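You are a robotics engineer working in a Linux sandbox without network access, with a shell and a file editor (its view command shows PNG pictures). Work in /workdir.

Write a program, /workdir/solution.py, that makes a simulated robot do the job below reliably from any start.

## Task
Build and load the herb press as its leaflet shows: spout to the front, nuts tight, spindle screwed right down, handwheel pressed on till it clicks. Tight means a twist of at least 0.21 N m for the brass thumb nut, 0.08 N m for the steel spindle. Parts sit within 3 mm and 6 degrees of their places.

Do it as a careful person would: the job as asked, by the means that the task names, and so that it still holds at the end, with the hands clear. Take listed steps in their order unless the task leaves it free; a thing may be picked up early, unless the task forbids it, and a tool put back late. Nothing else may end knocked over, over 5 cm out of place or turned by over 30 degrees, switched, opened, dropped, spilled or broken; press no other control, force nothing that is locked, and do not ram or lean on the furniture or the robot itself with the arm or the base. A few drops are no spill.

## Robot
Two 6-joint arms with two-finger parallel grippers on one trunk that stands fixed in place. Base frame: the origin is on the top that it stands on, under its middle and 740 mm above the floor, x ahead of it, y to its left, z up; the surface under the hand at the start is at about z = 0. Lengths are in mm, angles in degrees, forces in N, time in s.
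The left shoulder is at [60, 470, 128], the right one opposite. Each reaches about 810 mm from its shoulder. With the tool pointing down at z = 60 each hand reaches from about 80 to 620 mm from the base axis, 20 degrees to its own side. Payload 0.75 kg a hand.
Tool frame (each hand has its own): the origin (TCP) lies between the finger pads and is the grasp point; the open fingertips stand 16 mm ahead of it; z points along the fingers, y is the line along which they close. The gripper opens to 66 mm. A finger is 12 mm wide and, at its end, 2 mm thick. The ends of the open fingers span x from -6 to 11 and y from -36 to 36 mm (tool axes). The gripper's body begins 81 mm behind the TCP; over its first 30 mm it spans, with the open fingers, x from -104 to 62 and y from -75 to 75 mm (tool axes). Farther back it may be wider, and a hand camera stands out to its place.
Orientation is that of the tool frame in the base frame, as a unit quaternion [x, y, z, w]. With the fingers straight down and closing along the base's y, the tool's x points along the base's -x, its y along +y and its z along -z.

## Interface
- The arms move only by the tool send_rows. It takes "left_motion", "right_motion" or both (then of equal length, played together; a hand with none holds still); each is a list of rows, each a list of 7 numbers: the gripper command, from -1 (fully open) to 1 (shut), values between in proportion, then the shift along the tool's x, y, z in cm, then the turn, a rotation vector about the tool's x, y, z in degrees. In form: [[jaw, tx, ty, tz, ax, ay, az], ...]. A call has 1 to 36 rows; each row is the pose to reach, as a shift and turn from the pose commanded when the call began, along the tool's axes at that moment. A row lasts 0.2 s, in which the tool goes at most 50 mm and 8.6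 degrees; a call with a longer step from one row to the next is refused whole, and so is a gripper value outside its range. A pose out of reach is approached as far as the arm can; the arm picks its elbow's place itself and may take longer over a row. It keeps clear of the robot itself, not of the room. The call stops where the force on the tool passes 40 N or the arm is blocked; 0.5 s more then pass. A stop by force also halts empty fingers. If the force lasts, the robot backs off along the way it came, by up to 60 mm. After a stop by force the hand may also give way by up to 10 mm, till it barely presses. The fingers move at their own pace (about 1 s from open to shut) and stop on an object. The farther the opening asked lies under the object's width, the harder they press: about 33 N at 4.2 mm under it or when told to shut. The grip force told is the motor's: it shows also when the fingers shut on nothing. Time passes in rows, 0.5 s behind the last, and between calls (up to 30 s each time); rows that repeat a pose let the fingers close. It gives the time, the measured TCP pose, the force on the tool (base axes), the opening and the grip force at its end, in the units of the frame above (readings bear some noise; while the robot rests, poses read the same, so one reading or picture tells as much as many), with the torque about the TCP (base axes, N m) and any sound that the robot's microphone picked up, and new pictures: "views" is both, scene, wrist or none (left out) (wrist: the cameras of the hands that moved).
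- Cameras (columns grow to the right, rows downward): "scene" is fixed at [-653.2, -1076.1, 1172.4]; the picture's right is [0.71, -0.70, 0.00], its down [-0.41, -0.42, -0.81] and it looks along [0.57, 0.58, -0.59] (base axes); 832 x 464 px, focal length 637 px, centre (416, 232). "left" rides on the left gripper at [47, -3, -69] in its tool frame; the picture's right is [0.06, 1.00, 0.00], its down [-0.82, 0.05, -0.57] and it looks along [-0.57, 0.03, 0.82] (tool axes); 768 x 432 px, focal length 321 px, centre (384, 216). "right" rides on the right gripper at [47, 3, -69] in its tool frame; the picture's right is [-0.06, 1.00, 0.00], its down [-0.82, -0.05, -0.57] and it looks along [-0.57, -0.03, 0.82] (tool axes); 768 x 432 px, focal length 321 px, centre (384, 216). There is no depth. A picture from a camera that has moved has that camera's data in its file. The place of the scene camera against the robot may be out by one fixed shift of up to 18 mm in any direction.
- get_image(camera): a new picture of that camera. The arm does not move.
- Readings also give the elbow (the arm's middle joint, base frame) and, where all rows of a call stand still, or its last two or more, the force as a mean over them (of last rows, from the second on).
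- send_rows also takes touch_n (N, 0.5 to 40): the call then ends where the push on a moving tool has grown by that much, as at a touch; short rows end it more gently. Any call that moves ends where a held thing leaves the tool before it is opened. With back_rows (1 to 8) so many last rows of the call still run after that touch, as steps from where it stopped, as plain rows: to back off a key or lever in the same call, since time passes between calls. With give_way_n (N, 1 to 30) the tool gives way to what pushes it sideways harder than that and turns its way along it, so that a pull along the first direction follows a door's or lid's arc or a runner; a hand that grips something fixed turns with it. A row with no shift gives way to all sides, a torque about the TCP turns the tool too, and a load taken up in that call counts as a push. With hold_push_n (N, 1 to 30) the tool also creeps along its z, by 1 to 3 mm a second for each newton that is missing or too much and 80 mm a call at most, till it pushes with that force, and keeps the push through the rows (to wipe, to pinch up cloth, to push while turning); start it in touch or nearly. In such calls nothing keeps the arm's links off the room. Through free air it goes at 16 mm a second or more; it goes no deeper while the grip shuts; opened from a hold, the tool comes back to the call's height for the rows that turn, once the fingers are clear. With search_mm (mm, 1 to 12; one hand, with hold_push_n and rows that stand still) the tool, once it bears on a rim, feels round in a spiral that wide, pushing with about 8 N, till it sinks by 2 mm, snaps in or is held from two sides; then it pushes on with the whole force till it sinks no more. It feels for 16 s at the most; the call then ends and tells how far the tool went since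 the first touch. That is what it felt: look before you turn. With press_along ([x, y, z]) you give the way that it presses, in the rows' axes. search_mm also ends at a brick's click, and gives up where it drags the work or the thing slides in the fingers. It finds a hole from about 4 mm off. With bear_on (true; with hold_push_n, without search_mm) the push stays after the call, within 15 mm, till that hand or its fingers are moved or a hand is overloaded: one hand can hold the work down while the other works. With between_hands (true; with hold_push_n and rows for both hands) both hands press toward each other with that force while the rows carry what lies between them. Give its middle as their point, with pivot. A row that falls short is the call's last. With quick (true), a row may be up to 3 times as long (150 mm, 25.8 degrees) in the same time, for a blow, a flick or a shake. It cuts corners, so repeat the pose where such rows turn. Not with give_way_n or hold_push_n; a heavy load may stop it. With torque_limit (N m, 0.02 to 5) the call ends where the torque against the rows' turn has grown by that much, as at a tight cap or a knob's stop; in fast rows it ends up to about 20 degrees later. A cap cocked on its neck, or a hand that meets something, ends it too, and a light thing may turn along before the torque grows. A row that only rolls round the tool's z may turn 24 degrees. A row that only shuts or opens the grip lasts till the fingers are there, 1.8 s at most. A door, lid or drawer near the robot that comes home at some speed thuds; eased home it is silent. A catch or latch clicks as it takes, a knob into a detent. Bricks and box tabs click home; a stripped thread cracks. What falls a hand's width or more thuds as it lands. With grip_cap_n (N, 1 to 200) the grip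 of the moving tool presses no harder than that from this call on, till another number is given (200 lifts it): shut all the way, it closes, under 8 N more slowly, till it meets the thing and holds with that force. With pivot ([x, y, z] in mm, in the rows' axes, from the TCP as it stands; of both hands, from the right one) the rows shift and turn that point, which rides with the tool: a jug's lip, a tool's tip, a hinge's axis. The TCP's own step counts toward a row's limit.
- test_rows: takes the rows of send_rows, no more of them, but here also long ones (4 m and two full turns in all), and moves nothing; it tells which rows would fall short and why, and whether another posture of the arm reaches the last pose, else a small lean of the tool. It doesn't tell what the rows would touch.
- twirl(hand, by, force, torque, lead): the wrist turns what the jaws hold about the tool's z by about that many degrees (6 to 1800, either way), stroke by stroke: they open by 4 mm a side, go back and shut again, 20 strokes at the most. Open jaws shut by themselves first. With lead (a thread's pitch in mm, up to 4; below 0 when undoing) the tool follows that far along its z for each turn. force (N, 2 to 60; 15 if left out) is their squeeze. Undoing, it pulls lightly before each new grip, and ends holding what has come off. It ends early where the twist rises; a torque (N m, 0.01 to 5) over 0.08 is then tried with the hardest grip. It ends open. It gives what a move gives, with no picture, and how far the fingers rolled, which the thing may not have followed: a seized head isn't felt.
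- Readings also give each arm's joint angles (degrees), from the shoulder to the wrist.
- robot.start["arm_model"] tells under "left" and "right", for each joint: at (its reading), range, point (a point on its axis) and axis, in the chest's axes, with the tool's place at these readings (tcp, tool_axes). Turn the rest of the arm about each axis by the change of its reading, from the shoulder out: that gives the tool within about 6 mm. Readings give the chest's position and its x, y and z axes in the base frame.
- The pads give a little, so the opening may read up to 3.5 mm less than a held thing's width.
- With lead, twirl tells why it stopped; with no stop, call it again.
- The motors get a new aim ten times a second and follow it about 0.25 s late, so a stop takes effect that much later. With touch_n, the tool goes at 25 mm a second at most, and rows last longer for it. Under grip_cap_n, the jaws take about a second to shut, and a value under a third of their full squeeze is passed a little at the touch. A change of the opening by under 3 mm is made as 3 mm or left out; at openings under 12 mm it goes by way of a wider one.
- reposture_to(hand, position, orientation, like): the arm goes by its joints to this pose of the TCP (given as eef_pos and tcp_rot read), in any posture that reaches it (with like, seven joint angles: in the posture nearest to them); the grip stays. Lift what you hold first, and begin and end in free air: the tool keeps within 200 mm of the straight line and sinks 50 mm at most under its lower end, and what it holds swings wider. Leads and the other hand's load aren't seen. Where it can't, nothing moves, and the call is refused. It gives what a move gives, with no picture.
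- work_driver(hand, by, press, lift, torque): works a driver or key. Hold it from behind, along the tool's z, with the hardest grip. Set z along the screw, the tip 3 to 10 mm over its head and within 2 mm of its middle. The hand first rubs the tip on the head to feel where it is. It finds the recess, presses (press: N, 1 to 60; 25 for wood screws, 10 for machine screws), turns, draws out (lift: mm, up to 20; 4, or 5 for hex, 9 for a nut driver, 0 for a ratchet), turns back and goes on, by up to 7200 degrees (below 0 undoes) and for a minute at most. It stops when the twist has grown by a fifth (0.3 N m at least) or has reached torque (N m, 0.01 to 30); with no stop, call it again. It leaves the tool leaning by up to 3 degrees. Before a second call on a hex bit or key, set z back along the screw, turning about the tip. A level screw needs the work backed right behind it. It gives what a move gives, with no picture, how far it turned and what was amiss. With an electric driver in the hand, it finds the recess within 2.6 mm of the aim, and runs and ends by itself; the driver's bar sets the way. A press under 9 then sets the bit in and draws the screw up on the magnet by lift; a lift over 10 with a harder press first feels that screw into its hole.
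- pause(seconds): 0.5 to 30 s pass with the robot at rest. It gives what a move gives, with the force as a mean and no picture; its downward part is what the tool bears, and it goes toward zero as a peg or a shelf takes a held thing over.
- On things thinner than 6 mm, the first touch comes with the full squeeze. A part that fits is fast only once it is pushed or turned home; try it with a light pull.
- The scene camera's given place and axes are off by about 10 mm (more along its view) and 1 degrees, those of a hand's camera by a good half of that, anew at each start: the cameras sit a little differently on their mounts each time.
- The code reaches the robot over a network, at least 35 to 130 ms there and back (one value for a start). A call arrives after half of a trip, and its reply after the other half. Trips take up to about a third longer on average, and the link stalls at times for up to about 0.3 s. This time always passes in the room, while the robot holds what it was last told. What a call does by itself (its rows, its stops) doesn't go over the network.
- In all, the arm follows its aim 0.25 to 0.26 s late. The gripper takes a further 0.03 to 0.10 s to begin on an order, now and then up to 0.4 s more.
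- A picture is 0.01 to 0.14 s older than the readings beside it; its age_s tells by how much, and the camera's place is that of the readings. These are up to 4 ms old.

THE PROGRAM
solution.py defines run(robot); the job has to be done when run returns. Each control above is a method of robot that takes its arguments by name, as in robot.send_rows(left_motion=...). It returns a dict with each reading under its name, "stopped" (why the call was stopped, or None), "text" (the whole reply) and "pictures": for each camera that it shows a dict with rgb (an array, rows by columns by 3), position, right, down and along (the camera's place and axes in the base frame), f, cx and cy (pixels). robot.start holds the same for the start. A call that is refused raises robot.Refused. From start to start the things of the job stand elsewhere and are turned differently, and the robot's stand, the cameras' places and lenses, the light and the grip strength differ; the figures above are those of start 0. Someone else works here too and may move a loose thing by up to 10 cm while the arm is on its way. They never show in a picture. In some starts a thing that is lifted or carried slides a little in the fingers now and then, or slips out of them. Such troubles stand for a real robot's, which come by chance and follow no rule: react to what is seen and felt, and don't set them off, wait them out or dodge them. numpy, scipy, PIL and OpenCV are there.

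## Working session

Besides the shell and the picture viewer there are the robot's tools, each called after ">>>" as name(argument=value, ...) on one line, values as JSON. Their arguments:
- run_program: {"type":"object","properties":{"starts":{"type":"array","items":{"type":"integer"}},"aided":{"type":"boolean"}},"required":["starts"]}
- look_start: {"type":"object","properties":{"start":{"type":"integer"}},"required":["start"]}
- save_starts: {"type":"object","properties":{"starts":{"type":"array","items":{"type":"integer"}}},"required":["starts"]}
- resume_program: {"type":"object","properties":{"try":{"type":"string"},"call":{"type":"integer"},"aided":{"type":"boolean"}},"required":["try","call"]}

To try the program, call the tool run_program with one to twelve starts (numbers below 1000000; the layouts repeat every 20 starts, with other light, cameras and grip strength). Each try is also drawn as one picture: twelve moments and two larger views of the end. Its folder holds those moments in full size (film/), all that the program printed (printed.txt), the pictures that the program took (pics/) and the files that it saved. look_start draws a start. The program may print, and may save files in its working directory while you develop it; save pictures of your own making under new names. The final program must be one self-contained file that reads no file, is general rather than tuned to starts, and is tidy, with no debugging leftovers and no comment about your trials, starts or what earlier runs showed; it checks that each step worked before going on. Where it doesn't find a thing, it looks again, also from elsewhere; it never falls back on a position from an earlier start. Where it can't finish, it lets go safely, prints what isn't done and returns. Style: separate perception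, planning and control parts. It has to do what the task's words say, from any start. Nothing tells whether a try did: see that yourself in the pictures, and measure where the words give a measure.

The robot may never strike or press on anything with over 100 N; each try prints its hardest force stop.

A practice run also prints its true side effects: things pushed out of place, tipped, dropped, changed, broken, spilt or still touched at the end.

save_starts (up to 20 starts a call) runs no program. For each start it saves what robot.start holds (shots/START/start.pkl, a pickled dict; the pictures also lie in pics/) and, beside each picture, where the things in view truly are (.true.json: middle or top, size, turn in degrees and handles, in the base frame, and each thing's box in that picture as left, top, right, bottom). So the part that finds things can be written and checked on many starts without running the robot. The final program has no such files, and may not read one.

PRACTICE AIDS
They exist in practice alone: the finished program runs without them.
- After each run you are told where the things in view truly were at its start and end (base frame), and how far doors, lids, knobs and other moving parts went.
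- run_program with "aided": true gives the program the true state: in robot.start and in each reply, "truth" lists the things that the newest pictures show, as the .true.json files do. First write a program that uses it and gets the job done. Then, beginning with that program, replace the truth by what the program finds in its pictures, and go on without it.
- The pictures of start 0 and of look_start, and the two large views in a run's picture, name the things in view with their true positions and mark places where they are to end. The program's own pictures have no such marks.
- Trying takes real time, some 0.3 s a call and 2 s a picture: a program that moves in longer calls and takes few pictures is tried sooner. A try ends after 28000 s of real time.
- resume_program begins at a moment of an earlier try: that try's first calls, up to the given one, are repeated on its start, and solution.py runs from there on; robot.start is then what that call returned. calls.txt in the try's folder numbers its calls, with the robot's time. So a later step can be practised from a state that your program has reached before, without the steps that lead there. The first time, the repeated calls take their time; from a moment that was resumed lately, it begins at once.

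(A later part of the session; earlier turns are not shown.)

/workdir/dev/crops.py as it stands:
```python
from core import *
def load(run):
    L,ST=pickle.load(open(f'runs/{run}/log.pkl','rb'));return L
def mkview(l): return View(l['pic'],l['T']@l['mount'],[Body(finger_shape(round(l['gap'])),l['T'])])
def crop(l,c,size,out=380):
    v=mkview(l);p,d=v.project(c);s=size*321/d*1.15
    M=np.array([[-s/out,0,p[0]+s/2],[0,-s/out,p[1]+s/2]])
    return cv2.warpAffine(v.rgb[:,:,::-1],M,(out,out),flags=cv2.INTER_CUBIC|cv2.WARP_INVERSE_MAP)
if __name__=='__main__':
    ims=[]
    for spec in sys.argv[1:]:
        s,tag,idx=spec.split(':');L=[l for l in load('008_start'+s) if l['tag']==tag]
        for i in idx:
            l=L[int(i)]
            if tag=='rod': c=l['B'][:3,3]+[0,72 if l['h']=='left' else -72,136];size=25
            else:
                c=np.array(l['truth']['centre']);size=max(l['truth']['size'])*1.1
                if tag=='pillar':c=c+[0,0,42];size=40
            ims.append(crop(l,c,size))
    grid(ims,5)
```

```bash
cd /workdir && cat src/f_skills.py src/g_job.py dev/x_log.py dev/logs.py dev/core.py dev/build.py
```

```text
# ======================================================================================
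# Control: picking, inserting, screwing and pressing
# ======================================================================================

class Worker:
    """The two arms and what they can do. One works while the other waits at its side."""

    SURVEY = ((130, 230, 270, 0, -6, 0), (240, 240, 280, 0, 0, 0), (340, 260, 280, 0, 5, 0),
              (420, 240, 290, 0, 20, 0), (340, 90, 290, -10, 25, 0), (290, 60, 260, -30, 0, 0),
              (170, 70, 260, -20, 0, 0), (340, 130, 250, -60, 0, -60), (330, 100, 240, -60, 0, 70))
    REST = (270, 450, 270, 0, 0, 0)
    NEAR_MISSES = ((0, 0), (0, 0), (-1, 0), (1, 0), (0, 1), (0, -1), (-1.4, 1.4), (1.4, -1.4), (1.4, 1.4), (-1.4, -1.4))

    def __init__(self, robot):
        self.arms = [Arm(robot, side) for side in ("left", "right")]
        self.scene = self.planner = self.hold = None
        self.busy = None

    # ---- getting about

    @staticmethod
    def station(arm, x, y, z, yaw, pitch, roll):
        """A pose of the left tool, mirrored for the right."""
        side = np.sign(arm.linkage.shoulder[1])
        axes = rot_z(side * yaw * DEG) @ rot_y(-pitch * DEG) @ FINGERS_DOWN @ rot_z(side * roll * DEG)
        return frame((x, side * y, z), axes)

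    def travel(self, arm, tool):
        if self.busy not in (None, arm):
            self.rest(self.busy)
        self.busy = arm
        if not arm.swing(self.planner.route(arm, tool, self.hold)):
            self.check_hold(arm)
            raise Trouble(f"the {arm.side} arm was stopped: {arm.reply['stopped']}")

    def rest(self, arm):
        self.travel(arm, self.station(arm, *self.REST))
        self.busy = None

    def look(self, arm):
        shot = arm.look()
        self.scene.sight(shot)
        return shot

    @staticmethod
    def above(arm, tool, rise):
        """The pose so much above this one, or as high as the arm reaches."""
        for z in np.arange(rise, 0, -3):
            if arm.linkage.slack(arm.calibration.rough_joints(shifted(tool, z * UP))) > DEG:
                return shifted(tool, z * UP)
        return tool

    # ---- finding things

    def survey(self):
        """Looks over the table with both hands, and finds the base and the parts."""
        shots = {}
        self.arms[1].swing([self.arms[1].calibration.joints(self.station(self.arms[1], *self.REST))])
        for arm in self.arms:
            shots[arm] = []
            for station in self.SURVEY:
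                arm.swing([arm.calibration.joints(self.station(arm, *station))])
                shots[arm].append(arm.look())
            arm.swing([arm.calibration.joints(self.station(arm, *self.REST))])
        self.scene = first_scene([(arm.camera, shots[arm]) for arm in self.arms])
        self.planner = Planner(self.scene, self.arms)

    def search(self, thing):
        """Looks for a thing around where it was last."""
        raise Trouble("search")

    # ---- picking

    def pick(self, thing, move):
        arm, grasp, kind = move.arm, move.grasp, thing.kind
        gap = opening(grasp)
        _, pose = self.planner.best_twin(arm, kind, thing.pose, grasp.pose, gap, Obstacles(self.scene, thing), 12)
        if pose is None:
            raise Trouble(f"the {kind.name} can't be reached")
        twin = inverse(thing.pose) @ pose
        depth = thing.body.bounds[1][2] - Body(finger_shape(round(gap)), pose @ grasp.pose).bounds[0][2]
        arm.set_gap(gap)
        self.travel(arm, self.above(arm, pose @ grasp.pose, depth + 28))
        for rise, shift in ((depth + 4, (3, 3, 1.5)), (0, (1, 1, 0.8))):
            turn = (0.2, 0.2, 0.1 if kind.round and tilt_of(thing.pose) < 0.3 else 3 * shift[0] / 2)
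            seen = self.scene.locate(self.look(arm), thing, shift, turn)
            if seen is None:
                raise Lost(thing, "is not where it was")
            thing.pose = seen
            tool = shifted(thing.pose @ twin @ grasp.pose, rise * UP)
            if rise == 0:
                arm.settle(shifted(tool, (depth + 4) * UP), across=0.9, along=2, turn=1, tries=4)
            arm.glide(tool, step=10)
        arm.settle(tool, across=0.7, along=0.6, turn=0.6, tries=6)
        thing.pose = thing.pose @ twin
        hold = Hold(thing, grasp, arm.pose)
        arm.set_gap(0)
        if not -4.5 < arm.gap - grasp.width < 3:
            arm.set_gap(gap)
            arm.glide(self.above(arm, tool, depth + 10))
            raise Lost(thing, "was missed by the fingers")
        self.hold = hold
        return hold

    def lift(self, arm, rise):
        arm.glide(self.above(arm, arm.pose, rise), step=12)
        self.check_hold(arm)

    def check_hold(self, arm):
        """Makes sure that what the hand held is still in it."""
        hold = self.hold
        if hold is not None:
            hold.thing.pose = arm.pose @ hold.grip
            if arm.gap < max(hold.grasp.width - 6, 0.8) or "left" in str(arm.reply["stopped"]).split()[2:]:
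                self.hold = None
                raise Lost(hold.thing, "slipped from the fingers")

    # ---- placing

    def bring(self, arm, goal, entry):
        """Carries the held thing to above its goal; gives the twin of the goal that it faces."""
        hold = self.hold
        _, goal = self.planner.best_twin(arm, hold.thing.kind, goal, inverse(hold.grip), opening(hold.grasp),
                                         Obstacles(self.scene, hold.thing), entry + 4 - goal[2, 3])
        if goal is None:
            raise Trouble(f"the {hold.thing.kind.name} can't be brought to its place as it is held")
        self.travel(arm, self.above(arm, hold.tool_for(shifted(goal, (entry - goal[2, 3]) * UP)), 28))
        return goal

    def watch_hold(self, arm):
        self.check_hold(arm)
        self.hold.measure(self.look(arm))

    def steer(self, arm, pose, across=0.45, along=0.8):
        """Brings the held thing to a pose, as closely as the joints allow."""
        hold = self.hold
        if np.linalg.norm(hold.tool_for(pose)[:3, 3] - arm.pose[:3, 3]) > 3:
            arm.glide(hold.tool_for(pose), step=8)
        turn = 0.35 if hold.thing.kind is BEAM else 0.7
        arm.settle(hold.tool_for(pose), hold.grip[:3, 3], across, along, turn)
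        self.check_hold(arm)

    def height(self, arm):
        return (arm.pose @ self.hold.grip)[2, 3]

    def lower(self, arm, goal, z, press=2.5):
        """Lowers the held thing along the goal's upright to a height; tells whether it got there."""
        hold = self.hold
        while True:
            level = max(z, self.height(arm) - 18)
            arm.glide(hold.tool_for(shifted(goal, (level - goal[2, 3]) * UP)), step=4, learn=0)
            for _ in range(2):
                if self.height(arm) > level + 1.0:
                    arm.push(press * -UP)
            self.check_hold(arm)
            if self.height(arm) > level + 2.2 or level == z:
                return self.height(arm) <= level + 2.2

    def insert(self, arm, goal, entry):
        """Finds the way into a fit from just above it, and lowers the held thing to its goal."""
        over = shifted(goal, (entry + 2.5 - goal[2, 3]) * UP)
        self.watch_hold(arm)
        for miss in self.NEAR_MISSES:
            aim = shifted(goal, (*miss, 0))
            self.steer(arm, shifted(over, (*miss, 1.5)), 1.0, 1.5)
            self.watch_hold(arm)
            self.steer(arm, shifted(over, (*miss, 0)))
            if goal[2, 3] > entry - 1 or (self.lower(arm, aim, max(entry - 6, goal[2, 3])) and self.lower(arm, goal, goal[2, 3])):
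                return
            arm.glide(self.hold.tool_for(shifted(over, 2 * UP)), step=8)
        raise Trouble(f"the {self.hold.thing.kind.name} does not go into its place")

    def let_go(self, arm):
        """Opens the fingers and draws the hand back."""
        hold, self.hold = self.hold, None
        hold.thing.pose = arm.pose @ hold.grip
        arm.set_gap(min(hold.grasp.width + 9, FULL_GAP))
        self.withdraw(arm, hold.thing)

    def withdraw(self, arm, thing):
        depth = thing.body.bounds[1][2] - Body(finger_shape(round(arm.gap)), arm.pose).bounds[0][2]
        if thing.kind is PILLAR and thing.pose[2, 3] > 6:
            depth += ROD_TOP - BEAM_TOP + 18
        arm.renew_aim()
        arm.glide(self.above(arm, arm.pose, max(depth, 0) + 22), step=8)

    def put_down(self, arm, goal):
        """Stands the held thing on the table."""
        thing = self.hold.thing
        goal = self.bring(arm, goal, goal[2, 3])
        self.watch_hold(arm)
        self.steer(arm, shifted(goal, 5 * UP), 2, 1.5)
        self.watch_hold(arm)
        self.lower(arm, goal, goal[2, 3] - 2.5, press=1)
        self.let_go(arm)
        thing.pose = goal

    def screw(self, arm, step):
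        for _ in range(6):
            arm.twirl(by=1800, force=25, torque=step.twist * 1.4, lead=1.25)
            if "tight" in arm.heard or "torque" in arm.heard:
                break

    def press(self, arm, goal):
        for _ in range(8):
            arm.push(-4 * UP)
            if "click" in arm.heard:
                return
# ======================================================================================
# The job
# ======================================================================================

def place_of(scene, step):
    """Where a step's part is to sit: on the base's axes, centred on the part that takes it."""
    pose = scene.base @ frame(step.place)
    if step.on is not None:
        under = scene.in_press(step.on)
        pose[:2, 3] = carry(under.pose, (0, 0, under.kind.height * (under.kind in (CYLINDER, SPINDLE))))[:2]
    return pose


def fit_part(worker, step):
    scene, planner = worker.scene, worker.planner
    place = place_of(scene, step)
    goal = shifted(place, ((step.release or step.place[2]) - step.place[2]) * UP)
    if step.kind is NUT:
        goal[2, 3] = step.entry - 1
    things = scene.loose(step.kind)
    while True:
        plans = [(*planner.carry(thing, goal, step.entry + 6 - goal[2, 3], 3.1 * DEG if step.kind is NUT else np.pi), thing)
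                 for thing in things]
        _, move, thing = min(plans, key=lambda plan: plan[0])
        arm = move.arm
        worker.pick(thing, move)
        worker.lift(arm, 45 if step.kind in (SPINDLE, PILLAR) else 28)
        worker.watch_hold(arm)
        if move.final:
            break
        worker.put_down(arm, move.goal)
        things = [thing]
    goal = worker.bring(arm, goal, step.entry)
    if step.kind is HANDWHEEL:
        worker.insert(arm, shifted(goal, (step.entry - goal[2, 3]) * UP), step.entry)
        worker.press(arm, goal)
    else:
        worker.insert(arm, goal, step.entry)
    if step.kind is SPINDLE and abs(move.grasp.lean) > 5 * DEG:
        worker.let_go(arm)
        move = planner.regrasp(thing, 9 * DEG)
        arm = move.arm
        worker.pick(thing, move)
    if step.twist:
        if step.kind is NUT:
            worker.lower(arm, goal, goal[2, 3] - 1)
        worker.screw(arm, step)
    worker.let_go(arm)
    thing.pose = shifted(goal, (place[2, 3] - goal[2, 3]) * UP)
    seen = scene.locate(worker.look(arm), thing, (1.5, 1.5, 1.5), (1, 1, 1))
    if seen is not None:
        thing.pose = seen
    scene.fitted.append(thing)


def run(robot):
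    worker = Worker(robot)
    try:
        worker.survey()
        for step in LEAFLET:
            fit_part(worker, step)
        worker.rest(worker.busy)
    except Trouble as trouble:
        print(f"Not done: {trouble}.")
import pickle,time,traceback
_run=run
_L=open('trace.txt','w',buffering=1);_N=[0];_S={}
def _say(*a): print(*a,file=_L)
def _f(a,n=1): return '['+' '.join(f'{x:.{n}f}' for x in np.ravel(a))+']'
def _ps(P): return _f(P[:3,3]-_S.get('b',0))+_f(np.r_[P[0,2],P[1,2],yaw_of(P)]/DEG)
class _Robot:
    def __init__(s,r): s._r=r;s.start=r.start;s.Refused=r.Refused
    def __getattr__(s,n):
        f=getattr(s._r,n)
        def g(**k):
            _N[0]+=1;r=f(**k);_S['clock']=r.get('clock')
            if 'truth' in r and n=='get_image':_S['truth']=r['truth']
            t=r['text']
            if n in('twirl',) or r.get('stopped') or any(w in t.lower() for w in('click','thud','crack','sound','heard')):
                _say(f'   #{_N[0]} {n}',{a:b for a,b in k.items() if 'motion' not in a},'STOP' if r.get('stopped') else '',' | '.join(l for l in t.split('\n') if not l.startswith(('left_','right_','chest','clock')))[:700])
            return r
        return g
def _wrap(cls,name,after,before=None):
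    f=getattr(cls,name)
    def g(*a,**k):
        if before: before(*a,**k)
        r=f(*a,**k)
        if after: after(r,*a,**k)
        return r
    setattr(cls,name,g)
def _wrapf(name,after,before=None):
    f=globals()[name]
    def g(*a,**k):
        if before: before(*a,**k)
        r=f(*a,**k)
        if after: after(r,*a,**k)
        return r
    globals()[name]=g
_P=[];_fits=[]
def _tr(th):
    T=[t for t in _S.get('truth',[]) if t['name'].split()[-1]==th.kind.name.split()[-1]]
    if not T: return ''
    c=th.middle-(th.pose[:3,0]*10.5 if th.kind is PAN else 0);t=min(T,key=lambda t:np.linalg.norm(c-t['centre']))
    b=_S['b'];B=np.array([350,round(b[1]/50)*50,0])
    return f" err{_f(c-b-(t['centre']-B))} true{_f(t['centre']-B,0)} tilt {t['tilt']}"+('' if th.kind.round else f" yaw {t['yaw']}")
def _looked(r,arm):
    r.id=len(_P);_P.append(dict(n=_N[0],side=arm.side,q=r.q,gap=r.gap,f=r.focal,jpg=cv2.imencode('.jpg',r.rgb[:,:,::-1],[1,97,cv2.IMWRITE_JPEG_SAMPLING_FACTOR,cv2.IMWRITE_JPEG_SAMPLING_FACTOR_444])[1],shot=r,truth=_S.get('truth')))
    if len(_P)>30:
        _keep(_P[-4])
def _keep(p):
    s=p.pop('shot',None)
    if s is not None: p.update(tool=s.tool,mount=s.camera.mount,wood=s.camera.wood)
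def _scene(r,*a):
    _S['b']=r.base[:3,3].copy();_S['scene']=r;_say('base',_f(r.base[:3,3]),_f(yaw_of(r.base)/DEG))
    for t in r.things:_say('  ',t.kind.name,_ps(t.pose))
def _note(shot):
    if 'scene' in _S and hasattr(shot,'id'):_P[shot.id]['things']=[(t.kind.name,t.pose.copy()) for t in _S['scene'].things]
def _sc():
    s=' '.join(f'{f.score:.2f}/{f.count}' for f in _fits[-3:]);_fits.clear();return s
_wrap(Arm,'look',_looked);_wrapf('first_scene',_scene);_wrapf('fit_bodies',lambda r,*a,**k:_fits.append(r))
_wrap(Scene,'sight',lambda r,s,shot:(_note(shot),_say(f'  #{_N[0]} pic{shot.id} base',r,_sc(),_f(twist_between(_S['t0'],shot.tool)*[1,1,1,57,57,57]))),lambda s,shot:(_S.update(t0=shot.tool),_fits.clear()))
_wrap(Scene,'locate',lambda r,s,shot,th,*a,**k:_say('     locate',th.kind.name,_sc(),None if r is None else _ps(r)+_tr(Thing(th.kind,r))))
_wrap(Hold,'measure',lambda r,h,shot:(_note(shot),_say('     hold',r,_sc(),_f(twist_between(inverse(h.grasp.pose),h.grip)*[1,1,1,57,57,57]),_ps(h.thing.pose),_tr(h.thing))))
_wrap(Worker,'pick',lambda r,w,th,m:_say(f'  #{_N[0]} gripped gap {m.arm.gap}',_f(twist_between(inverse(r.grasp.pose),r.grip)*[1,1,1,57,57,57])),lambda w,th,m:_say(f'#{_N[0]} t={_S["clock"]} PICK',th.kind.name,m.arm.side,round(m.grasp.lean/DEG),m.final,_ps(th.pose)))
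_wrap(Worker,'steer',lambda r,w,arm,pose,*a,**k:_say(f'  #{_N[0]} steer',_ps(pose),'off',_f(twist_between(pose,arm.pose@w.hold.grip)*[1,1,1,57,57,57]),'q',_f(arm.q/DEG,0)))
_wrap(Worker,'lower',lambda r,w,arm,goal,z,*a,**k:_say(f'  #{_N[0]} lower to {z:.1f}',r,_ps(arm.pose@w.hold.grip),'F',arm.reply[arm.side+'_force']))
_wrap(Arm,'push',lambda r,arm,*a,**k:_say(f'     #{_N[0]} push z={arm.pose[2,3]:.1f} F',arm.reply[arm.side+'_force']))
_wrap(Arm,'twirl',lambda r,arm,**k:_say('     tool',_ps(arm.pose),arm.gap,'q',_f(arm.q/DEG,0)))
_wrapf('fit_part',None,lambda w,st:_say(f'==== #{_N[0]} t={_S["clock"]}',st.kind.name))
def run(robot):
    t0=time.time()
    try: _run(_Robot(robot))
    except Exception: _say(traceback.format_exc());print(traceback.format_exc()[-600:])
    for p in _P:_keep(p)
    pickle.dump((_P,_S['scene'].base if 'scene' in _S else None),open('log.pkl','wb'));_say('end',_N[0],_S['clock'],round(time.time()-t0),round(time.process_time()))
from core import *
KN={k.name:k for k in KIT}
def loadlog(run):
    P,B=pickle.load(open(f'runs/{run}/log.pkl','rb'));return P,B
class LV(Shot):
    def __init__(s,p):
        View.__init__(s,dict(rgb=cv2.imdecode(p['jpg'],1)[:,:,::-1],f=p['f'],cx=384,cy=216),p['tool']@p['mount'],[Body(finger_shape(round(p['gap'])),p['tool'])])
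        s.tool=p['tool'];s.camera=type('C',(),dict(wood=p['wood']));s.p=p
    def doubt(s,pt): return spread(.5,.1)
def tpose(t,B):
    n=t['name'].split()[-1];c=np.array(t['centre'],float);y=t['yaw']*DEG;k=[k for k in KIT if k.name.split()[-1]==n][0]
    c[2]-=k.height/2;R=rot_z(y+(np.pi/2 if n in('pan','crossbeam') else 0))
    if n=='pan': c+=R[:,0]*10.5
    return frame(c+B[:3,3]-[350,round(B[1,3]/50)*50,0],R)
def zoom(v,c,size,bodies=(),out=380,text='',blockers=()):
    p,d=v.project(c);s=size*v.focal/d;z=out/s
    im=cv2.warpAffine(v.rgb[:,:,::-1],np.array([[1/z,0,p[0]-s/2],[0,1/z,p[1]-s/2]]),(out,out),flags=cv2.INTER_CUBIC|cv2.WARP_INVERSE_MAP)
    if len(bodies):
        e=outline(v,bodies,blockers)
        for q,t in zip(e.pixels,e.tints):cv2.circle(im,tuple(((q-p+s/2)*z*8).astype(int)),7,(0,255,0) if t.any() else (255,0,255),-1,cv2.LINE_AA,3)
    im=im[::-1,::-1].copy();cv2.putText(im,text,(4,14),0,.5,(0,0,255),1,cv2.LINE_AA);return im
if __name__=='__main__':
    # run  pic:kind[:t|n|b] ...   t=truth overlay, n=none, b=believed
    ims=[];P,B=loadlog(sys.argv[1])
    for a in sys.argv[2:]:
        if '_start' in a: P,B=loadlog(a);continue
        i,n,m,*sz=(a+':b').split(':')[:4] if a.count(':')<2 else a.split(':');p=P[int(i)];v=LV(p);k=[k for k in KIT if n in k.name][0]
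        if m=='t' or (m=='n' and p['truth']): C=[tpose(t,B) for t in p['truth'] if t['name'].split()[-1]==k.name.split()[-1]]
        else: C=[T for nm,T in p['things'] if nm==k.name]
        T=min(C,key=lambda T:np.linalg.norm(T[:3,3]-v.tool[:3,3]))
        ims.append(zoom(v,carry(T,(0,0,k.face*.8)),float(sz[0]) if sz and sz[0]!='b' else k.radius*2.9,[] if m=='n' else [Body(k.shape,T)],text=a))
    grid(ims,4)
import pickle,sys,glob,json
for f in sorted(glob.glob('/workdir/src/*.py')): exec(compile(open(f).read(),f,'exec'))
from plot import *
np.set_printoptions(precision=2,suppress=True,linewidth=200)
def campose(p):
    R=Rotation.from_matrix(np.array([p['right'],p['down'],p['along']]).T).as_matrix()
    return frame(p['position'],R)
def toolpose(r,h): return frame(r[h+'_eef_pos'],Rotation.from_quat(r[h+'_tcp_rot']).as_matrix())
def draw(view,bodies,blockers=(),z=2,crop=None,text=''):
    im=cv2.resize(view.rgb[:,:,::-1].clip(0,255).astype('u1'),None,fx=z,fy=z,interpolation=cv2.INTER_CUBIC)
    e=outline(view,bodies,blockers)
    for p,t in zip(e.pixels,e.tints): cv2.circle(im,tuple((((p+.5)*z-.5)*8).astype(int)),6,(0,255,0) if t.any() else (255,0,255),-1,cv2.LINE_AA,3)
    if crop is not None:
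        if np.isscalar(crop):
            c=e.pixels.mean(0) if len(e) else np.array([384,216]); x=int(np.clip(c[0]-crop/2,0,768-crop));y=int(np.clip(c[1]-crop/2,0,432-crop));crop=(x,y,x+crop,y+crop)
        im=im[int(crop[1]*z):int(crop[1]*z)+int((crop[3]-crop[1])*z),int(crop[0]*z):int(crop[0]*z)+int((crop[2]-crop[0])*z)].copy()
    cv2.putText(im,text,(4,14),0,.5,(0,0,255),1,cv2.LINE_AA)
    return im
def calibrate_shape(build,par,free,groups,iters=4,sig=None,verbose=True):
    """groups: list of dict(views=[(view,arg)], pose=4x4 (world motion), pivot, cov). build(par,arg)->[Body]"""
    for it in range(iters):
        n=len(free);H=np.diag([1/(sig or {}).get(k,5.)**2 for k in free]);g=np.zeros(n);keep=[];rs=[]
        wid=[2.5,1.6,1.1,.8][min(it,3)]
        for G in groups:
            A=[];B=[];Y=[];W=[]
            for view,arg in G['views']:
                mk=lambda p:[b.moved(G['pose']) for b in build(p,arg)]
                bodies=mk(par);e=outline(view,bodies)
                if len(e)<8: continue
                off,st=edge_candidates(view,e,np.ceil(2.5*wid+1),.8)
                sh=st**2*np.exp(-.5*(off/wid)**2);w=sh.sum(1)/(sh.sum(1)+.12);aim=(sh*off).sum(1)/(sh.sum(1)+1e-9)
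                def pts(bs): return np.vstack([carry(b.pose,b.shape.edges(carry(inverse(b.pose),view.eye))[0]) for b in bs])
                cols=[]
                for k in free:
                    if k in('f','k1'):
                        d=e.pixels-view.centre
                        cols.append((d*e.normals).sum(1)*(.01 if k=='f' else .01*(d**2).sum(1)/view.focal**2)); continue
                    for eps in(1e-3,-1e-3):
                        P=pts(mk({**par,k:par[k]+eps}))
                        if len(P)==e.total: break
                    cols.append(((view.project(P[e.index])[0]-e.pixels)*e.normals).sum(1)/eps if len(P)==e.total else np.zeros(len(e)))
                A.append(np.einsum('ni,nij->nj',e.normals,pixel_jacobian(view,e.points,G['pivot'])));B.append(np.array(cols).T);Y.append(aim);W.append(w)
            if not A: keep.append(None);continue
            A,B,Y,W=map(np.concatenate,(A,B,Y,W));rs.append(np.sqrt((W*Y**2).sum()/W.sum()))
            Pi=np.linalg.inv(G['cov']);x=np.r_[carry(G['pose'],G['pivot'])-G['pivot'],rot_log(G['pose'][:3,:3])]
            Haa=(A.T*W)@A+Pi;Hab=(A.T*W)@B;ga=(A.T*W)@Y-Pi@x
            H+=(B.T*W)@B-Hab.T@np.linalg.solve(Haa,Hab);g+=(B.T*W)@Y-Hab.T@np.linalg.solve(Haa,ga);keep.append((Haa,Hab,ga))
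        d=np.linalg.solve(H,g);ex={}
        for k,v in zip(free,d):
            if k in('f','k1'): ex[k]=round(v,3)
            else: par[k]+=v
        for G,K in zip(groups,keep):
            if K is not None: G['pose']=motion(np.linalg.solve(K[0],K[2]-K[1]@d),G['pivot'])@G['pose']
    sd=np.sqrt(np.diag(np.linalg.inv(H)))
    if verbose: print('rms',np.round(np.mean(rs),2),ex,' '.join(f'{k}={par[k]:.2f}({s:.2f})' for k,s in zip(free,sd) if k in par))
    return par

_old=View.slopes;_last=[]
def _slopes(self,blur):
    if self not in _last:
        _last.append(self)
        if len(_last)>6:_last.pop(0)._slopes.clear()
    return _old(self,blur)
View.slopes=_slopes
import glob,sys
parts=[open(f).read().rstrip('\n') for f in sorted(glob.glob('/workdir/src/*.py'))]
for f in sys.argv[1:]: parts.append(open(f).read().rstrip('\n'))
open('/workdir/solution.py','w').write('\n\n\n'.join(parts)+'\n')
compile(open('/workdir/solution.py').read(),'s','exec')
```

View /workdir/start0/pics/000_scene.png

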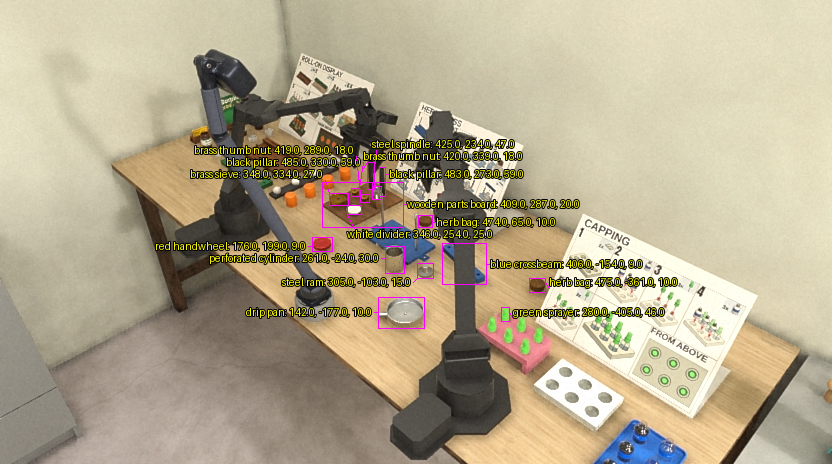

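```bash
cd /workdir && ls runs | tail -30 && ls runs/010_start2 && cat runs/010_start2/trace.txt | cut -c1-190 && cat dev/plot.py dev/surv.py dev/plan.py dev/partfit.py
```

```text
002_start1
003_start0
004_start4
005_start0
005_start15
005_start4
005_start7
006_start4
007_start4
008_start0
008_start4
008_start7
009_start1
009_start10
009_start13
009_start14
009_start15
009_start16
009_start17
009_start2
009_start3
009_start6
010_start15
010_start2
calls.txt
film
film.png
log.pkl
pics
printed.txt
solution.py
trace.txt
base [350.6 47.4 0.0] [0.0]
   drip pan [-104.7 -164.9 0.0][0.0 0.0 116.3]
   crossbeam [-164.5 -5.3 0.0][0.0 0.0 75.9]
   cylinder [115.0 -6.3 0.0][0.0 0.0 0.0]
   sieve [-21.4 270.4 22.0][0.0 0.0 0.0]
   handwheel [-136.1 100.3 0.0][0.0 0.0 0.0]
   herb bag [117.4 -208.4 0.0][0.0 0.0 0.0]
   herb bag [49.5 -338.4 0.0][0.0 0.0 0.0]
   divider [-20.8 190.2 22.0][0.0 0.0 0.0]
   ram [111.1 -108.5 0.0][0.0 0.0 0.0]
   pillar [117.7 275.1 10.0][0.0 0.0 0.0]
   pillar [119.0 217.9 10.0][0.0 0.0 0.0]
   thumb nut [51.9 229.6 10.0][0.0 0.0 0.0]
   thumb nut [50.6 279.6 10.0][0.0 0.0 0.0]
   spindle [59.5 175.4 10.0][0.0 0.0 0.0]
==== #41 t=48.9 drip pan
#41 t=48.9 PICK drip pan left 0 True [-104.7 -164.9 0.0][0.0 0.0 116.3]
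  #45 pic18 base True 0.55/170 [1.1 0.2 1.1 -0.0 -0.0 0.0]
     locate drip pan 0.56/252 [-103.9 -166.0 -1.3][0.5 -0.0 117.4] err[1.0 -0.3 -1.4] true[-100 -175 10] tilt 0 yaw 26.0
  #47 pic19 base True 0.46/96 [0.1 0.2 0.2 -0.0 0.0 0.0]
     locate drip pan 0.50/242 [-103.6 -165.5 -0.8][0.6 -0.1 117.2] err[1.3 0.1 -0.9] true[-100 -175 10] tilt 0 yaw 26.0
  #54 gripped gap 2.9 [0.1 0.0 0.1 -0.0 -0.1 0.0]
  #56 pic20 base False 0.50/17 [0.0 0.0 0.0 0.0 0.0 0.0]
     hold True 0.41/150 0.43/150 [2.2 0.5 0.9 -0.6 -0.4 0.7] [-105.9 -165.6 18.6][0.9 -1.7 116.4]  err[2.0 0.7 -0.7] true[-103 -176 29] tilt 2 yaw 23.0
  #59 pic21 base False 0.68/52 [0.0 0.0 0.0 0.0 0.0 0.0]
     hold True 0.50/154 0.52/153 [2.2 0.6 1.0 -1.0 -0.4 0.7] [0.4 1.3 46.6][-0.3 -0.4 0.1]  err[-0.1 -0.8 -0.4] true[-10 2 57] tilt 0 yaw -94.0
  #60 steer [0.0 0.0 25.0][0.0 0.0 0.0] off [0.5 -0.6 -1.0 0.1 -0.2 0.2] q [-52 44 57 2 81 32]
  #61 pic22 base False 0.67/49 [0.0 0.0 0.0 0.0 0.0 0.0]
     hold True 0.49/154 0.51/150 [2.2 0.7 1.0 -0.9 -0.4 0.6] [0.5 -0.6 24.1][-0.1 -0.1 0.3]  err[0.0 -0.7 -1.0] true[-10 0 35] tilt 0 yaw -93.0
  #68 steer [0.0 0.0 23.5][0.0 0.0 0.0] off [-0.2 -0.1 0.2 0.3 0.5 -0.0] q [-52 44 57 2 82 33]
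     #70 push z=43.1 F [3.1, -3.7, -1.5]
     #71 push z=40.5 F [2.9, -3.7, -2.0]
  #71 lower to 15.0 True [1.7 -0.8 15.6][-0.3 0.3 -0.0] F [2.9, -3.7, -2.0]
     #73 push z=37.9 F [0.3, 0.9, 6.0]
     #74 push z=37.9 F [-1.6, 2.4, 10.6]
  #74 lower to 12.0 True [1.4 -0.5 13.1][-0.1 0.1 -0.0] F [-1.6, 2.4, 10.6]
  #77 pic23 base True 0.70/78 [-0.4 -0.2 0.0 -0.0 0.0 -0.0]
     locate drip pan 0.65/240 [0.5 -0.2 12.6][0.1 -0.2 0.1] err[0.0 -1.2 -1.4] true[-10 1 24] tilt 0 yaw -94.0
==== #77 t=None sieve
#77 t=None PICK sieve left 0 True [-21.4 270.4 22.0][0.0 0.0 0.0]
  #80 pic24 base False 0.00/0 [0.0 0.0 0.0 0.0 0.0 0.0]
     locate sieve 0.66/410 [-21.6 271.4 21.7][-0.3 0.1 -0.0] err[-0.6 0.4 -0.3] true[-21 271 27] tilt 0
  #82 pic25 base False 0.00/0 [0.0 0.0 0.0 0.0 0.0 0.0]
     locate sieve 0.63/411 [-21.5 271.5 21.6][-0.5 0.1 -0.0] err[-0.5 0.5 -0.4] true[-21 271 27] tilt 0
  #87 gripped gap 59.0 [-0.0 0.0 -0.3 0.0 -0.1 0.0]
  #89 pic26 base False 0.00/0 [0.0 0.0 0.0 0.0 0.0 0.0]
     hold True 0.55/406 0.55/406 [-0.1 0.1 -0.4 0.0 -0.3 -0.0] [-21.6 271.4 49.7][-0.6 0.2 -30.0]  err[-0.7 0.4 -0.3] true[-21 271 55] tilt 0
  #91 pic27 base True 0.67/197 [-0.1 -0.2 -0.1 -0.0 -0.1 -0.0]
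     hold True 0.50/405 0.50/405 [-0.1 0.1 -0.3 0.1 -0.1 0.0] [-1.6 1.0 49.3][0.3 -0.2 -45.0]  err[0.4 0.0 -0.7] true[-2 1 55] tilt 0
  #95 steer [0.5 -0.2 25.0][0.0 0.0 -45.0] off [0.2 0.4 1.2 -0.1 -0.0 0.1] q [-56 37 70 2 74 -10]
  #96 pic28 base True 0.70/114 [0.1 -0.0 -0.0 -0.0 -0.0 -0.0]
     hold True 0.54/406 0.54/406 [-0.1 0.1 -0.4 0.1 -0.2 0.0] [0.9 0.1 26.2][-0.1 0.3 -44.9]  err[-0.1 0.2 -0.8] true[1 0 32] tilt 0
  #104 steer [0.5 -0.2 23.5][0.0 0.0 -45.0] off [-0.1 0.3 1.0 -0.1 -0.0 -0.2] q [-56 37 70 2 74 -10]
  #105 lower to 17.0 True [1.2 -0.8 17.3][-0.0 0.0 -45.2] F [-0.2, 2.5, 5.6]
  #106 lower to 17.0 True [1.1 -0.6 17.3][-0.0 -0.0 -45.2] F [1.0, -1.0, -2.9]
  #109 pic29 base True 0.70/172 [-0.1 -0.0 0.0 0.0 -0.0 -0.0]
     locate sieve 0.59/372 [1.4 -0.8 16.6][-0.6 0.2 -45.0] err[0.3 0.2 -1.4] true[1 -1 23] tilt 0
==== #109 t=None cylinder
#109 t=None PICK cylinder left 8 True [115.0 -6.3 0.0][0.0 0.0 0.0]
  #112 pic30 base True 0.63/119 [-0.1 0.3 -0.0 0.0 0.0 -0.0]
     locate cylinder 0.68/201 [114.6 -8.2 -4.9][0.2 -0.3 0.0] err[1.7 -1.4 -4.9] true[113 -7 30] tilt 0
  #114 pic31 base True 0.55/96 [-0.0 -0.1 0.3 -0.0 -0.0 -0.0]
     locate cylinder 0.65/197 [114.5 -7.5 -3.1][0.3 -0.4 0.0] err[1.7 -0.7 -3.1] true[113 -7 30] tilt 0
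  #122 gripped gap 50.0 [-1.0 0.0 -1.5 0.0 -0.5 0.0]
  #124 pic32 base True 0.50/112 [0.1 0.2 0.1 -0.0 -0.0 0.0]
     hold True 0.47/192 0.43/194 [-1.0 0.2 -2.9 0.1 -0.7 -0.0] [112.8 -4.5 21.7][0.7 -1.1 -45.1]  err[1.1 -1.0 -2.3] true[112 -4 54] tilt 1
  #127 pic33 base True 0.58/384 [-0.0 -0.2 -0.4 0.0 0.1 0.0]
     hold True 0.52/192 0.40/190 [-1.1 0.1 -2.8 0.1 -0.7 -0.0] [-1.5 -1.4 51.8][0.3 -0.2 -0.4]  err[1.7 0.5 -2.2] true[-3 -2 84] tilt 0
  #129 steer [1.4 -0.8 31.0][0.0 0.0 0.0] off [-0.4 -0.9 -0.6 -0.1 -0.1 -0.1] q [-58 32 71 9 74 -59]
  #130 pic34 base True 0.58/330 [0.1 0.0 0.2 0.0 -0.0 -0.0]
     hold True 0.55/192 0.56/192 [-0.8 0.2 -3.0 0.0 -0.6 -0.0] [0.8 -1.6 30.7][0.1 -0.1 -0.1]  err[1.8 0.4 -2.3] true[-1 -2 63] tilt 0
  #138 steer [1.4 -0.8 29.5][0.0 0.0 0.0] off [-0.2 1.8 -2.8 0.5 0.2 -0.0] q [-58 33 71 9 74 -59]
  #139 lower to 21.8 True [1.3 -0.3 20.8][0.1 -0.3 0.1] F [-0.5, 1.2, 4.3]
  #140 lower to 21.8 True [1.5 -0.5 21.3][0.1 -0.2 -0.1] F [3.5, -2.9, -1.8]
  #143 pic35 base True 0.57/439 [-0.2 -0.1 0.0 -0.0 0.0 -0.0]
     locate cylinder 0.74/156 [2.5 -0.7 18.1][-0.4 -0.0 -0.0] err[2.3 0.3 -4.9] true[0 -1 53] tilt 0
==== #143 t=None herb bag
#143 t=None PICK herb bag right 8 True [117.4 -208.4 0.0][0.0 0.0 0.0]
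  #147 pic36 base False 0.41/51 [0.0 0.0 0.0 0.0 0.0 0.0]
     locate herb bag 0.52/141 [115.8 -209.0 -5.7][-0.0 0.0 0.0] err[-1.2 0.1 -5.7] true[117 -209 10] tilt 0
  #149 pic37 base False 0.00/0 [0.0 0.0 0.0 0.0 0.0 0.0]
     locate herb bag 0.48/142 [116.3 -208.9 -5.4][-0.2 -0.1 0.0] err[-0.8 0.0 -5.4] true[117 -209 10] tilt 0
  #157 gripped gap 41.8 [-0.2 0.0 -0.5 0.0 -0.4 0.0]
  #159 pic38 base False 0.00/0 [0.0 0.0 0.0 0.0 0.0 0.0]
     hold True 0.39/140 0.46/106 [-4.8 -0.1 1.5 0.2 -21.1 0.1] [120.7 -208.4 17.5][-18.0 -9.9 29.8]  err[0.5 -0.1 -7.1] true[117 -210 34] tilt 0
  #161 pic39 base True 0.62/299 [-0.4 -0.5 0.1 -0.0 -0.1 -0.0]
     hold True 0.36/128 0.50/134 [-2.1 -0.1 -0.2 0.3 -14.2 0.1] [0.9 1.8 110.0][1.9 -6.5 -74.8]  err[-0.8 1.6 -5.0] true[2 -1 125] tilt 21
  #162 steer [2.1 -0.7 85.8][0.0 0.0 -75.0] off [0.4 0.3 0.9 0.2 0.3 -0.5] q [57 56 22 9 98 131]
  #163 pic40 base True 0.67/265 [-0.2 -0.7 -0.1 -0.0 -0.0 -0.0]
     hold True 0.40/135 0.40/125 [-0.7 -0.1 -1.3 0.1 -12.1 0.1] [2.0 0.1 87.9][0.6 -2.2 -75.5]  err[-0.9 1.7 -4.1] true[3 -2 102] tilt 14
  #172 steer [2.1 -0.7 84.3][0.0 0.0 -75.0] off [-1.3 -2.1 -15.5 -1.2 0.4 -0.4] q [58 62 13 7 103 131]
  #173 lower to 75.8 True [1.5 -1.8 74.8][0.1 0.5 -75.0] F [0.3, 1.9, -0.7]
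  #174 lower to 75.3 True [1.1 -2.5 76.0][0.1 0.6 -74.9] F [0.0, 1.1, -1.3]
  #177 pic41 base True 0.67/281 [-0.3 -0.4 0.1 -0.0 0.0 -0.0]
     locate herb bag 0.44/55 None
==== #177 t=None divider
#177 t=None PICK divider left 0 True [-20.8 190.2 22.0][0.0 0.0 0.0]
end 178 227.5 195 38
import cv2,numpy as np
COL=[(200,0,0),(0,0,220),(0,150,0),(150,0,150),(0,150,200),(100,100,100)]
def panel(series,title='',W=320,H=230,line=False):
    im=np.full((H,W,3),255,'u1')
    X=np.concatenate([np.asarray(s[0],float) for s in series]);Y=np.concatenate([np.asarray(s[1],float) for s in series])
    x0,x1,y0,y1=X.min(),X.max()+1e-9,Y.min(),Y.max()+1e-9
    fx=lambda x:int(10+(x-x0)/(x1-x0)*(W-20));fy=lambda y:int(H-15-(y-y0)/(y1-y0)*(H-35))
    if x0<0<x1:cv2.line(im,(fx(0),0),(fx(0),H),(200,200,200))
    if y0<0<y1:cv2.line(im,(0,fy(0)),(W,fy(0)),(200,200,200))
    for k,(x,y) in enumerate(series):
        pts=[(fx(a),fy(b)) for a,b in zip(x,y)]
        for p in pts: cv2.circle(im,p,2,COL[k%6],-1)
        if line: cv2.polylines(im,[np.array(pts)],False,COL[k%6])
    cv2.putText(im,f'{title} y[{y0:.2f},{y1:.2f}]',(5,12),0,.42,0);cv2.putText(im,f'x[{x0:.1f},{x1:.1f}]',(5,H-3),0,.42,0)
    cv2.rectangle(im,(0,0),(W-1,H-1),0)
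    return im
def grid(ims,n,path='pics/a.png'):
    ims=list(ims)
    while len(ims)%n: ims.append(np.zeros_like(ims[0]))
    cv2.imwrite(path,np.vstack([np.hstack(ims[i:i+n]) for i in range(0,len(ims),n)]))
from core import *
import time
KN={k.name.split()[-1]:k for k in KIT}
def truthpose(t):
    n=t['name'].split()[-1];c=np.array(t['centre'],float);y=t['yaw']*DEG
    if t['tilt']>20: return None
    c[2]=t['foot_top_z'][0];R=rot_z(y+(np.pi/2 if n in('pan','crossbeam') else 0))
    if n=='pan': c+=R[:,0]*10.5
    return frame(c,R)
def loadsurvey(s,run='009',verbose=False):
    L,T,S=pickle.load(open(f'runs/{run}_start{s}/log.pkl','rb'))[:3]
    cams={h:Camera(h,Linkage((60,470*sg,128))) for h,sg in(('left',1),('right',-1))}
    shots={h:[Shot(l['pic'],cams[h],l['q'],l['gap']) for l in L if l['h']==h] for h in cams};rough={}
    for h,c in cams.items():
        c.learn_mount(shots[h][:5]);[x.update() for x in shots[h]];learn_wood(c,shots[h]);rough[h]=blue_plate(shots[h])
    m=(rough['left']+rough['right'])/2;B=frame((350,round(m[1,3]/50)*50,0))
    for h,c in cams.items():
        ok=calibrate(c,shots[h],rough[h],B);[x.update() for x in shots[h]]
        if verbose:print(s,h,ok,rough[h][:2,3],round(yaw_of(rough[h])/DEG),B[1,3],len(c.calibration.sightings),c.wood,c.calibration.values[:6]/DEG,c.calibration.values[10:13])
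    return shots['left']+shots['right'],T,B
STARTS=(1,2,3,6,10,13,14,15,16,17)
if __name__=='__main__':
  st={};E=[]
  for s in STARTS:
    shots,T,B=loadsurvey(s,verbose=True)
    for t in T:
        n=t['name'].split()[-1];P=truthpose(t)
        if n not in KN or P is None: continue
        k=KN[n]
        for v in shots:
            c=carry(P,(0,0,k.face))
            if np.linalg.norm(c-v.eye)>450: continue
            f=fit_bodies(v,[Body(k.shape,P)],c,spread((3,3,.5),(.2,.2,1)))
            if f.count<25 or not v.sees(c[None])[0]: continue
            Q=f.motion@P;r={'crossbeam':10,'pillar':7.3,'nut':9,'spindle':9,'ram':17}.get(n,.65*k.radius)
            a=np.arange(24)*15*DEG;pts=carry(Q,np.c_[r*np.cos(a),r*np.sin(a),0*a+k.face]);pts=pts[v.sees(pts)]
            if len(pts)>10: st.setdefault(n,[]).append((*np.median(v.tones(pts),0),f.score,*(Q-P)[:2,3]))
  for n,a in st.items():
    a=np.array(a);print(n,len(a),*[np.percentile(a[:,i],[3,50,97]) for i in range(4)],'err',np.percentile(np.hypot(a[:,4],a[:,5]),[50,90]))
from surv import *
from collections import Counter
import os
class FakeArm:
    def __init__(s,side): s.side=side;s.linkage=Linkage((60,470*(1 if side=='left' else -1),128));s.calibration=Calibration(s.linkage);s.gap=66
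for s in map(int,sys.argv[1:]):
    p=f'dev/scene{s}.pkl'
    shots,T,B=loadsurvey(s);S=Scene(B)
    for t in T:
        k=KN.get(t['name'].split()[-1])
        if k is None: continue
        P=truthpose(t)
        if P is None: P=find_things(shots,k,1,k.tipped,base_bodies(B),np.array(t['centre'][:2])-60,np.array(t['centre'][:2])+60)[0][1].pose
        S.things.append(Thing(k,P))
    S.table=TableMap(shots,S.bodies());P=Planner(S,[FakeArm('left'),FakeArm('right')]);t0=time.time();out=[]
    for st in LEAFLET:
        goal=B@frame(st.place);rel=shifted(goal,(0,0,(st.release or st.place[2])-st.place[2]));o=st.kind.name.split()[-1][:4]
        try:
          th=None
          for it in range(3):
            c,m,th=min((( *P.carry(t,rel,st.entry+8-rel[2,3],3.1*DEG if st.kind is NUT else 9),t) for t in ([th] if th else S.loose(st.kind))),key=lambda x:x[0])
            o+=f' {m.arm.side[0]}{m.grasp.lean/DEG:.0f}({c:.1f})'+('' if m.final else f'@{m.goal[0,3]:.0f},{m.goal[1,3]:.0f}');th.pose=m.goal
            if m.final:break
          if st.kind is SPINDLE: m=P.regrasp(th,9*DEG);o+=f' tw {m.arm.side[0]}{m.grasp.lean/DEG:.0f}'
        except Trouble as e: o+=' FAIL '+str(e);th=S.loose(st.kind)[0]
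        th.pose=goal;S.fitted.append(th);out.append(o)
    print(s,B[1,3],'; '.join(out),round(time.time()-t0))
from crops import *
def lobed(S,r,amp,z,n=12):
    a=np.linspace(0,2*np.pi,120,endpoint=False);f=lambda a:np.c_[(r+amp*np.cos(n*a))*np.cos(a),(r+amp*np.cos(n*a))*np.sin(a),z+0*a]
    return S._add(f(a),unit(f(a+.001)-f(a)),True)
def pan(p):
    S=Shape(None,2.).solid(Tube(49,0,19.5,p['bore']),Tube(48,0,p['floor']),Tube(p['pr']-.3,0,p['pz']-.3),block((-70,-49),(-4,4),(p['sz']-4,p['sz']+4)))
    S.ring(p['R'],p['z']).ring(p['bore'],p['zi']).ring(p['fr'],p['floor']).ring(p['pr'],p['pz']).barrel(p['sr'],(-69,0,p['sz']),(-51,0,p['sz']))
    return S
def sieve(p): return Shape((1,.7,-1.2)).drum(p['R'],0,10,p['bore']).solid(Tube(29,0,p['floor'],p['hole'])).ring(p['hole'],p['floor']).ring(p['fr'],p['floor'])
def cylinder(p): return Shape().solid(Tube(25.3,0,59,23.6)).ring(p['R'],60).ring(p['bore'],p['zi']).ring(p['br'],0)
def ram(p): return Shape().solid(Tube(p['R'],0,p['z']),Tube(p['sr'],0,29.2)).ring(p['R'],p['z']).ring(p['tr'],30).barrel(p['sr'],(0,0,10),(0,0,29)).ring(p['sr'],p['z'])
def bag(p): return Shape((-.3,-.6,-1)).solid(Tube(p['R'],1,p['z'])).ring(p['R'],p['z']).ring(p['R2'],p['z0']).barrel(p['R'],(0,0,4),(0,0,17))
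def divider(p): return Shape((1,1,1)).solid(Tube(p['R'],p['z0'],p['z'])).ring(p['R'],p['z']).ring(p['R'],p['z0'])
def pillar(p): return Shape((-1,-1,-1)).solid(Tube(p['R'],0,p['z'],p['m'])).ring(p['R'],p['z']).ring(p['m'],98).barrel(p['R'],(0,0,1),(0,0,97)).ring(p['R'],p['z0'])
def nut(p): return Shape((1,.7,-1.2),1.).drum(p['R'],p['z0'],p['z'],p['m'])
def spindle(p):
    S=Shape(None,1.).drum(p['R'],p['c0'],p['c1']).solid(Tube(p['sr'],60,74),Tube(p['tr'],p['t0'],50),Tube(p['pr'],1,30))
    return S.ring(p['top'],75).barrel(p['sr'],(0,0,65),(0,0,74)).barrel(p['tr'],(0,0,28),(0,0,47)).barrel(p['pr'],(0,0,3),(0,0,22)).ring(p['tip'],p['tz'])
def handwheel(p):
    S=Shape((1,-1,-.5)).solid(Tube(p['R']-p['a'],p['z0'],p['z']),Tube(p['T']-p['a'],1,18))
    lobed(S,p['R'],p['a'],p['z']);lobed(S,p['T'],p['a'],18);return lobed(S,p['R'],p['a'],p['z0'])
def crossbeam(p):
    S=Shape((-1,0,1),2.).slab((-p['w'],p['w']),(-p['l'],p['l']),(p['z0'],18))
    return S.ring(p['c'],18,tinted=False).ring(p['h'],18,(0,p['y']),False).ring(p['h'],18,(0,-p['y']),False)
P=dict(pan=dict(R=49,z=19,bore=46,zi=19,floor=3,fr=44,pr=3,pz=9,sr=5.5,sz=13),sieve=dict(R=30,bore=27,floor=3,hole=4.7,fr=27),cylinder=dict(R=25.5,bore=23.5,zi=58.5,br=23.5),
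 ram=dict(R=22.5,z=8,sr=8,tr=7.2),bag=dict(R=21.5,z=19,R2=21.5,z0=3),divider=dict(R=22,z=5.3,z0=.7),pillar=dict(R=9,z=97.5,m=6,z0=.5),nut=dict(R=13.7,z0=.5,z=14.6,m=3.7),
 spindle=dict(R=12.7,c0=48,c1=63,sr=4.6,tr=5.5,t0=25,pr=4.7,top=3.7,tip=3.5,tz=0),handwheel=dict(R=26.7,a=.8,z=16,T=25,z0=1),crossbeam=dict(w=14,l=88,z0=1,c=6.5,h=5,y=72))
FIX=dict(pan=['z'],sieve=[],cylinder=[],ram=[],bag=['z'],divider=['z'],pillar=['z'],nut=['z'],spindle=['t0','tz'],handwheel=[],crossbeam=[])
def truthpose(t):
    n=t['name'].split()[-1];c=np.array(t['centre'],float);y=t['yaw']*DEG
    if t['tilt']>20:
        return None
    c[2]=t['foot_top_z'][0];R=rot_z(y+(np.pi/2 if n in('pan','crossbeam') else 0))
    if n=='pan': c+=R[:,0]*10.5
    return frame(c,R)
if __name__=='__main__':
  ALL=[l for s in(0,4,7) for l in load(f'008_start{s}')];ims=[]
  for n in sys.argv[1:]:
    groups=[];build=globals()[n];out=[]
    for l in ALL:
        if l['tag']!=n:continue
        T=truthpose(l['truth']);v=mkview(l)
        if T is None: starts=[frame(l['truth']['centre'],rot_z(a*DEG)@rot_y(81*DEG))@frame((0,0,-37.5)) for a in range(0,360,15)]
        else: starts=[T@frame(rotation=rot_z(a*DEG)) for a in((0,7.5,15,22.5) if n=='handwheel' else (0,))]
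        sp=spread((3,3,1),(.25,.25,3) if T is not None else (2,2,6))
        f,T=max(((fit_bodies(v,[Body(build(P[n]),T)],T[:3,3],sp,width=4),T) for T in starts),key=lambda x:x[0].score)
        out.append((round(f.score,2),*twist_between(T,f.motion@T)[:3].round(1).tolist()))
        if f.score>.25: v.relocate(inverse(f.motion@T));groups.append(dict(views=[(v,None)],pose=frame(),pivot=np.zeros(3),cov=spread((2,2,.7),(.25,.25,3) if l['truth']['tilt']<20 else 3)))
    print(n,'score',np.array(out)[:,0],'mean off',np.median(out,0)[1:])
    for rep in range(2):calibrate_shape(lambda p,a:[Body(build(p))],P[n],[k for k in P[n] if k not in FIX[n]],groups,iters=5,verbose=rep)
    for G in (groups[0],groups[len(groups)//2 if n=='spindle' else -1]):
        v=G['views'][0][0];B=Body(build(P[n]),G['pose']);e=outline(v,[B]);s=np.ptp(e.pixels,axis=0).max()*1.2;c=(e.pixels.max(0)+e.pixels.min(0))/2;z=380/s
        im=cv2.warpAffine(v.rgb[:,:,::-1],np.array([[1/z,0,c[0]-s/2],[0,1/z,c[1]-s/2]]),(380,380),flags=cv2.INTER_CUBIC|cv2.WARP_INVERSE_MAP)
        for p,t in zip(e.pixels,e.tints):cv2.circle(im,tuple(((p-c+s/2)*z*8).astype(int)),7,(0,255,0) if t.any() else (255,0,255),-1,cv2.LINE_AA,3)
        ims.append(im)
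  grid(ims,5)
```

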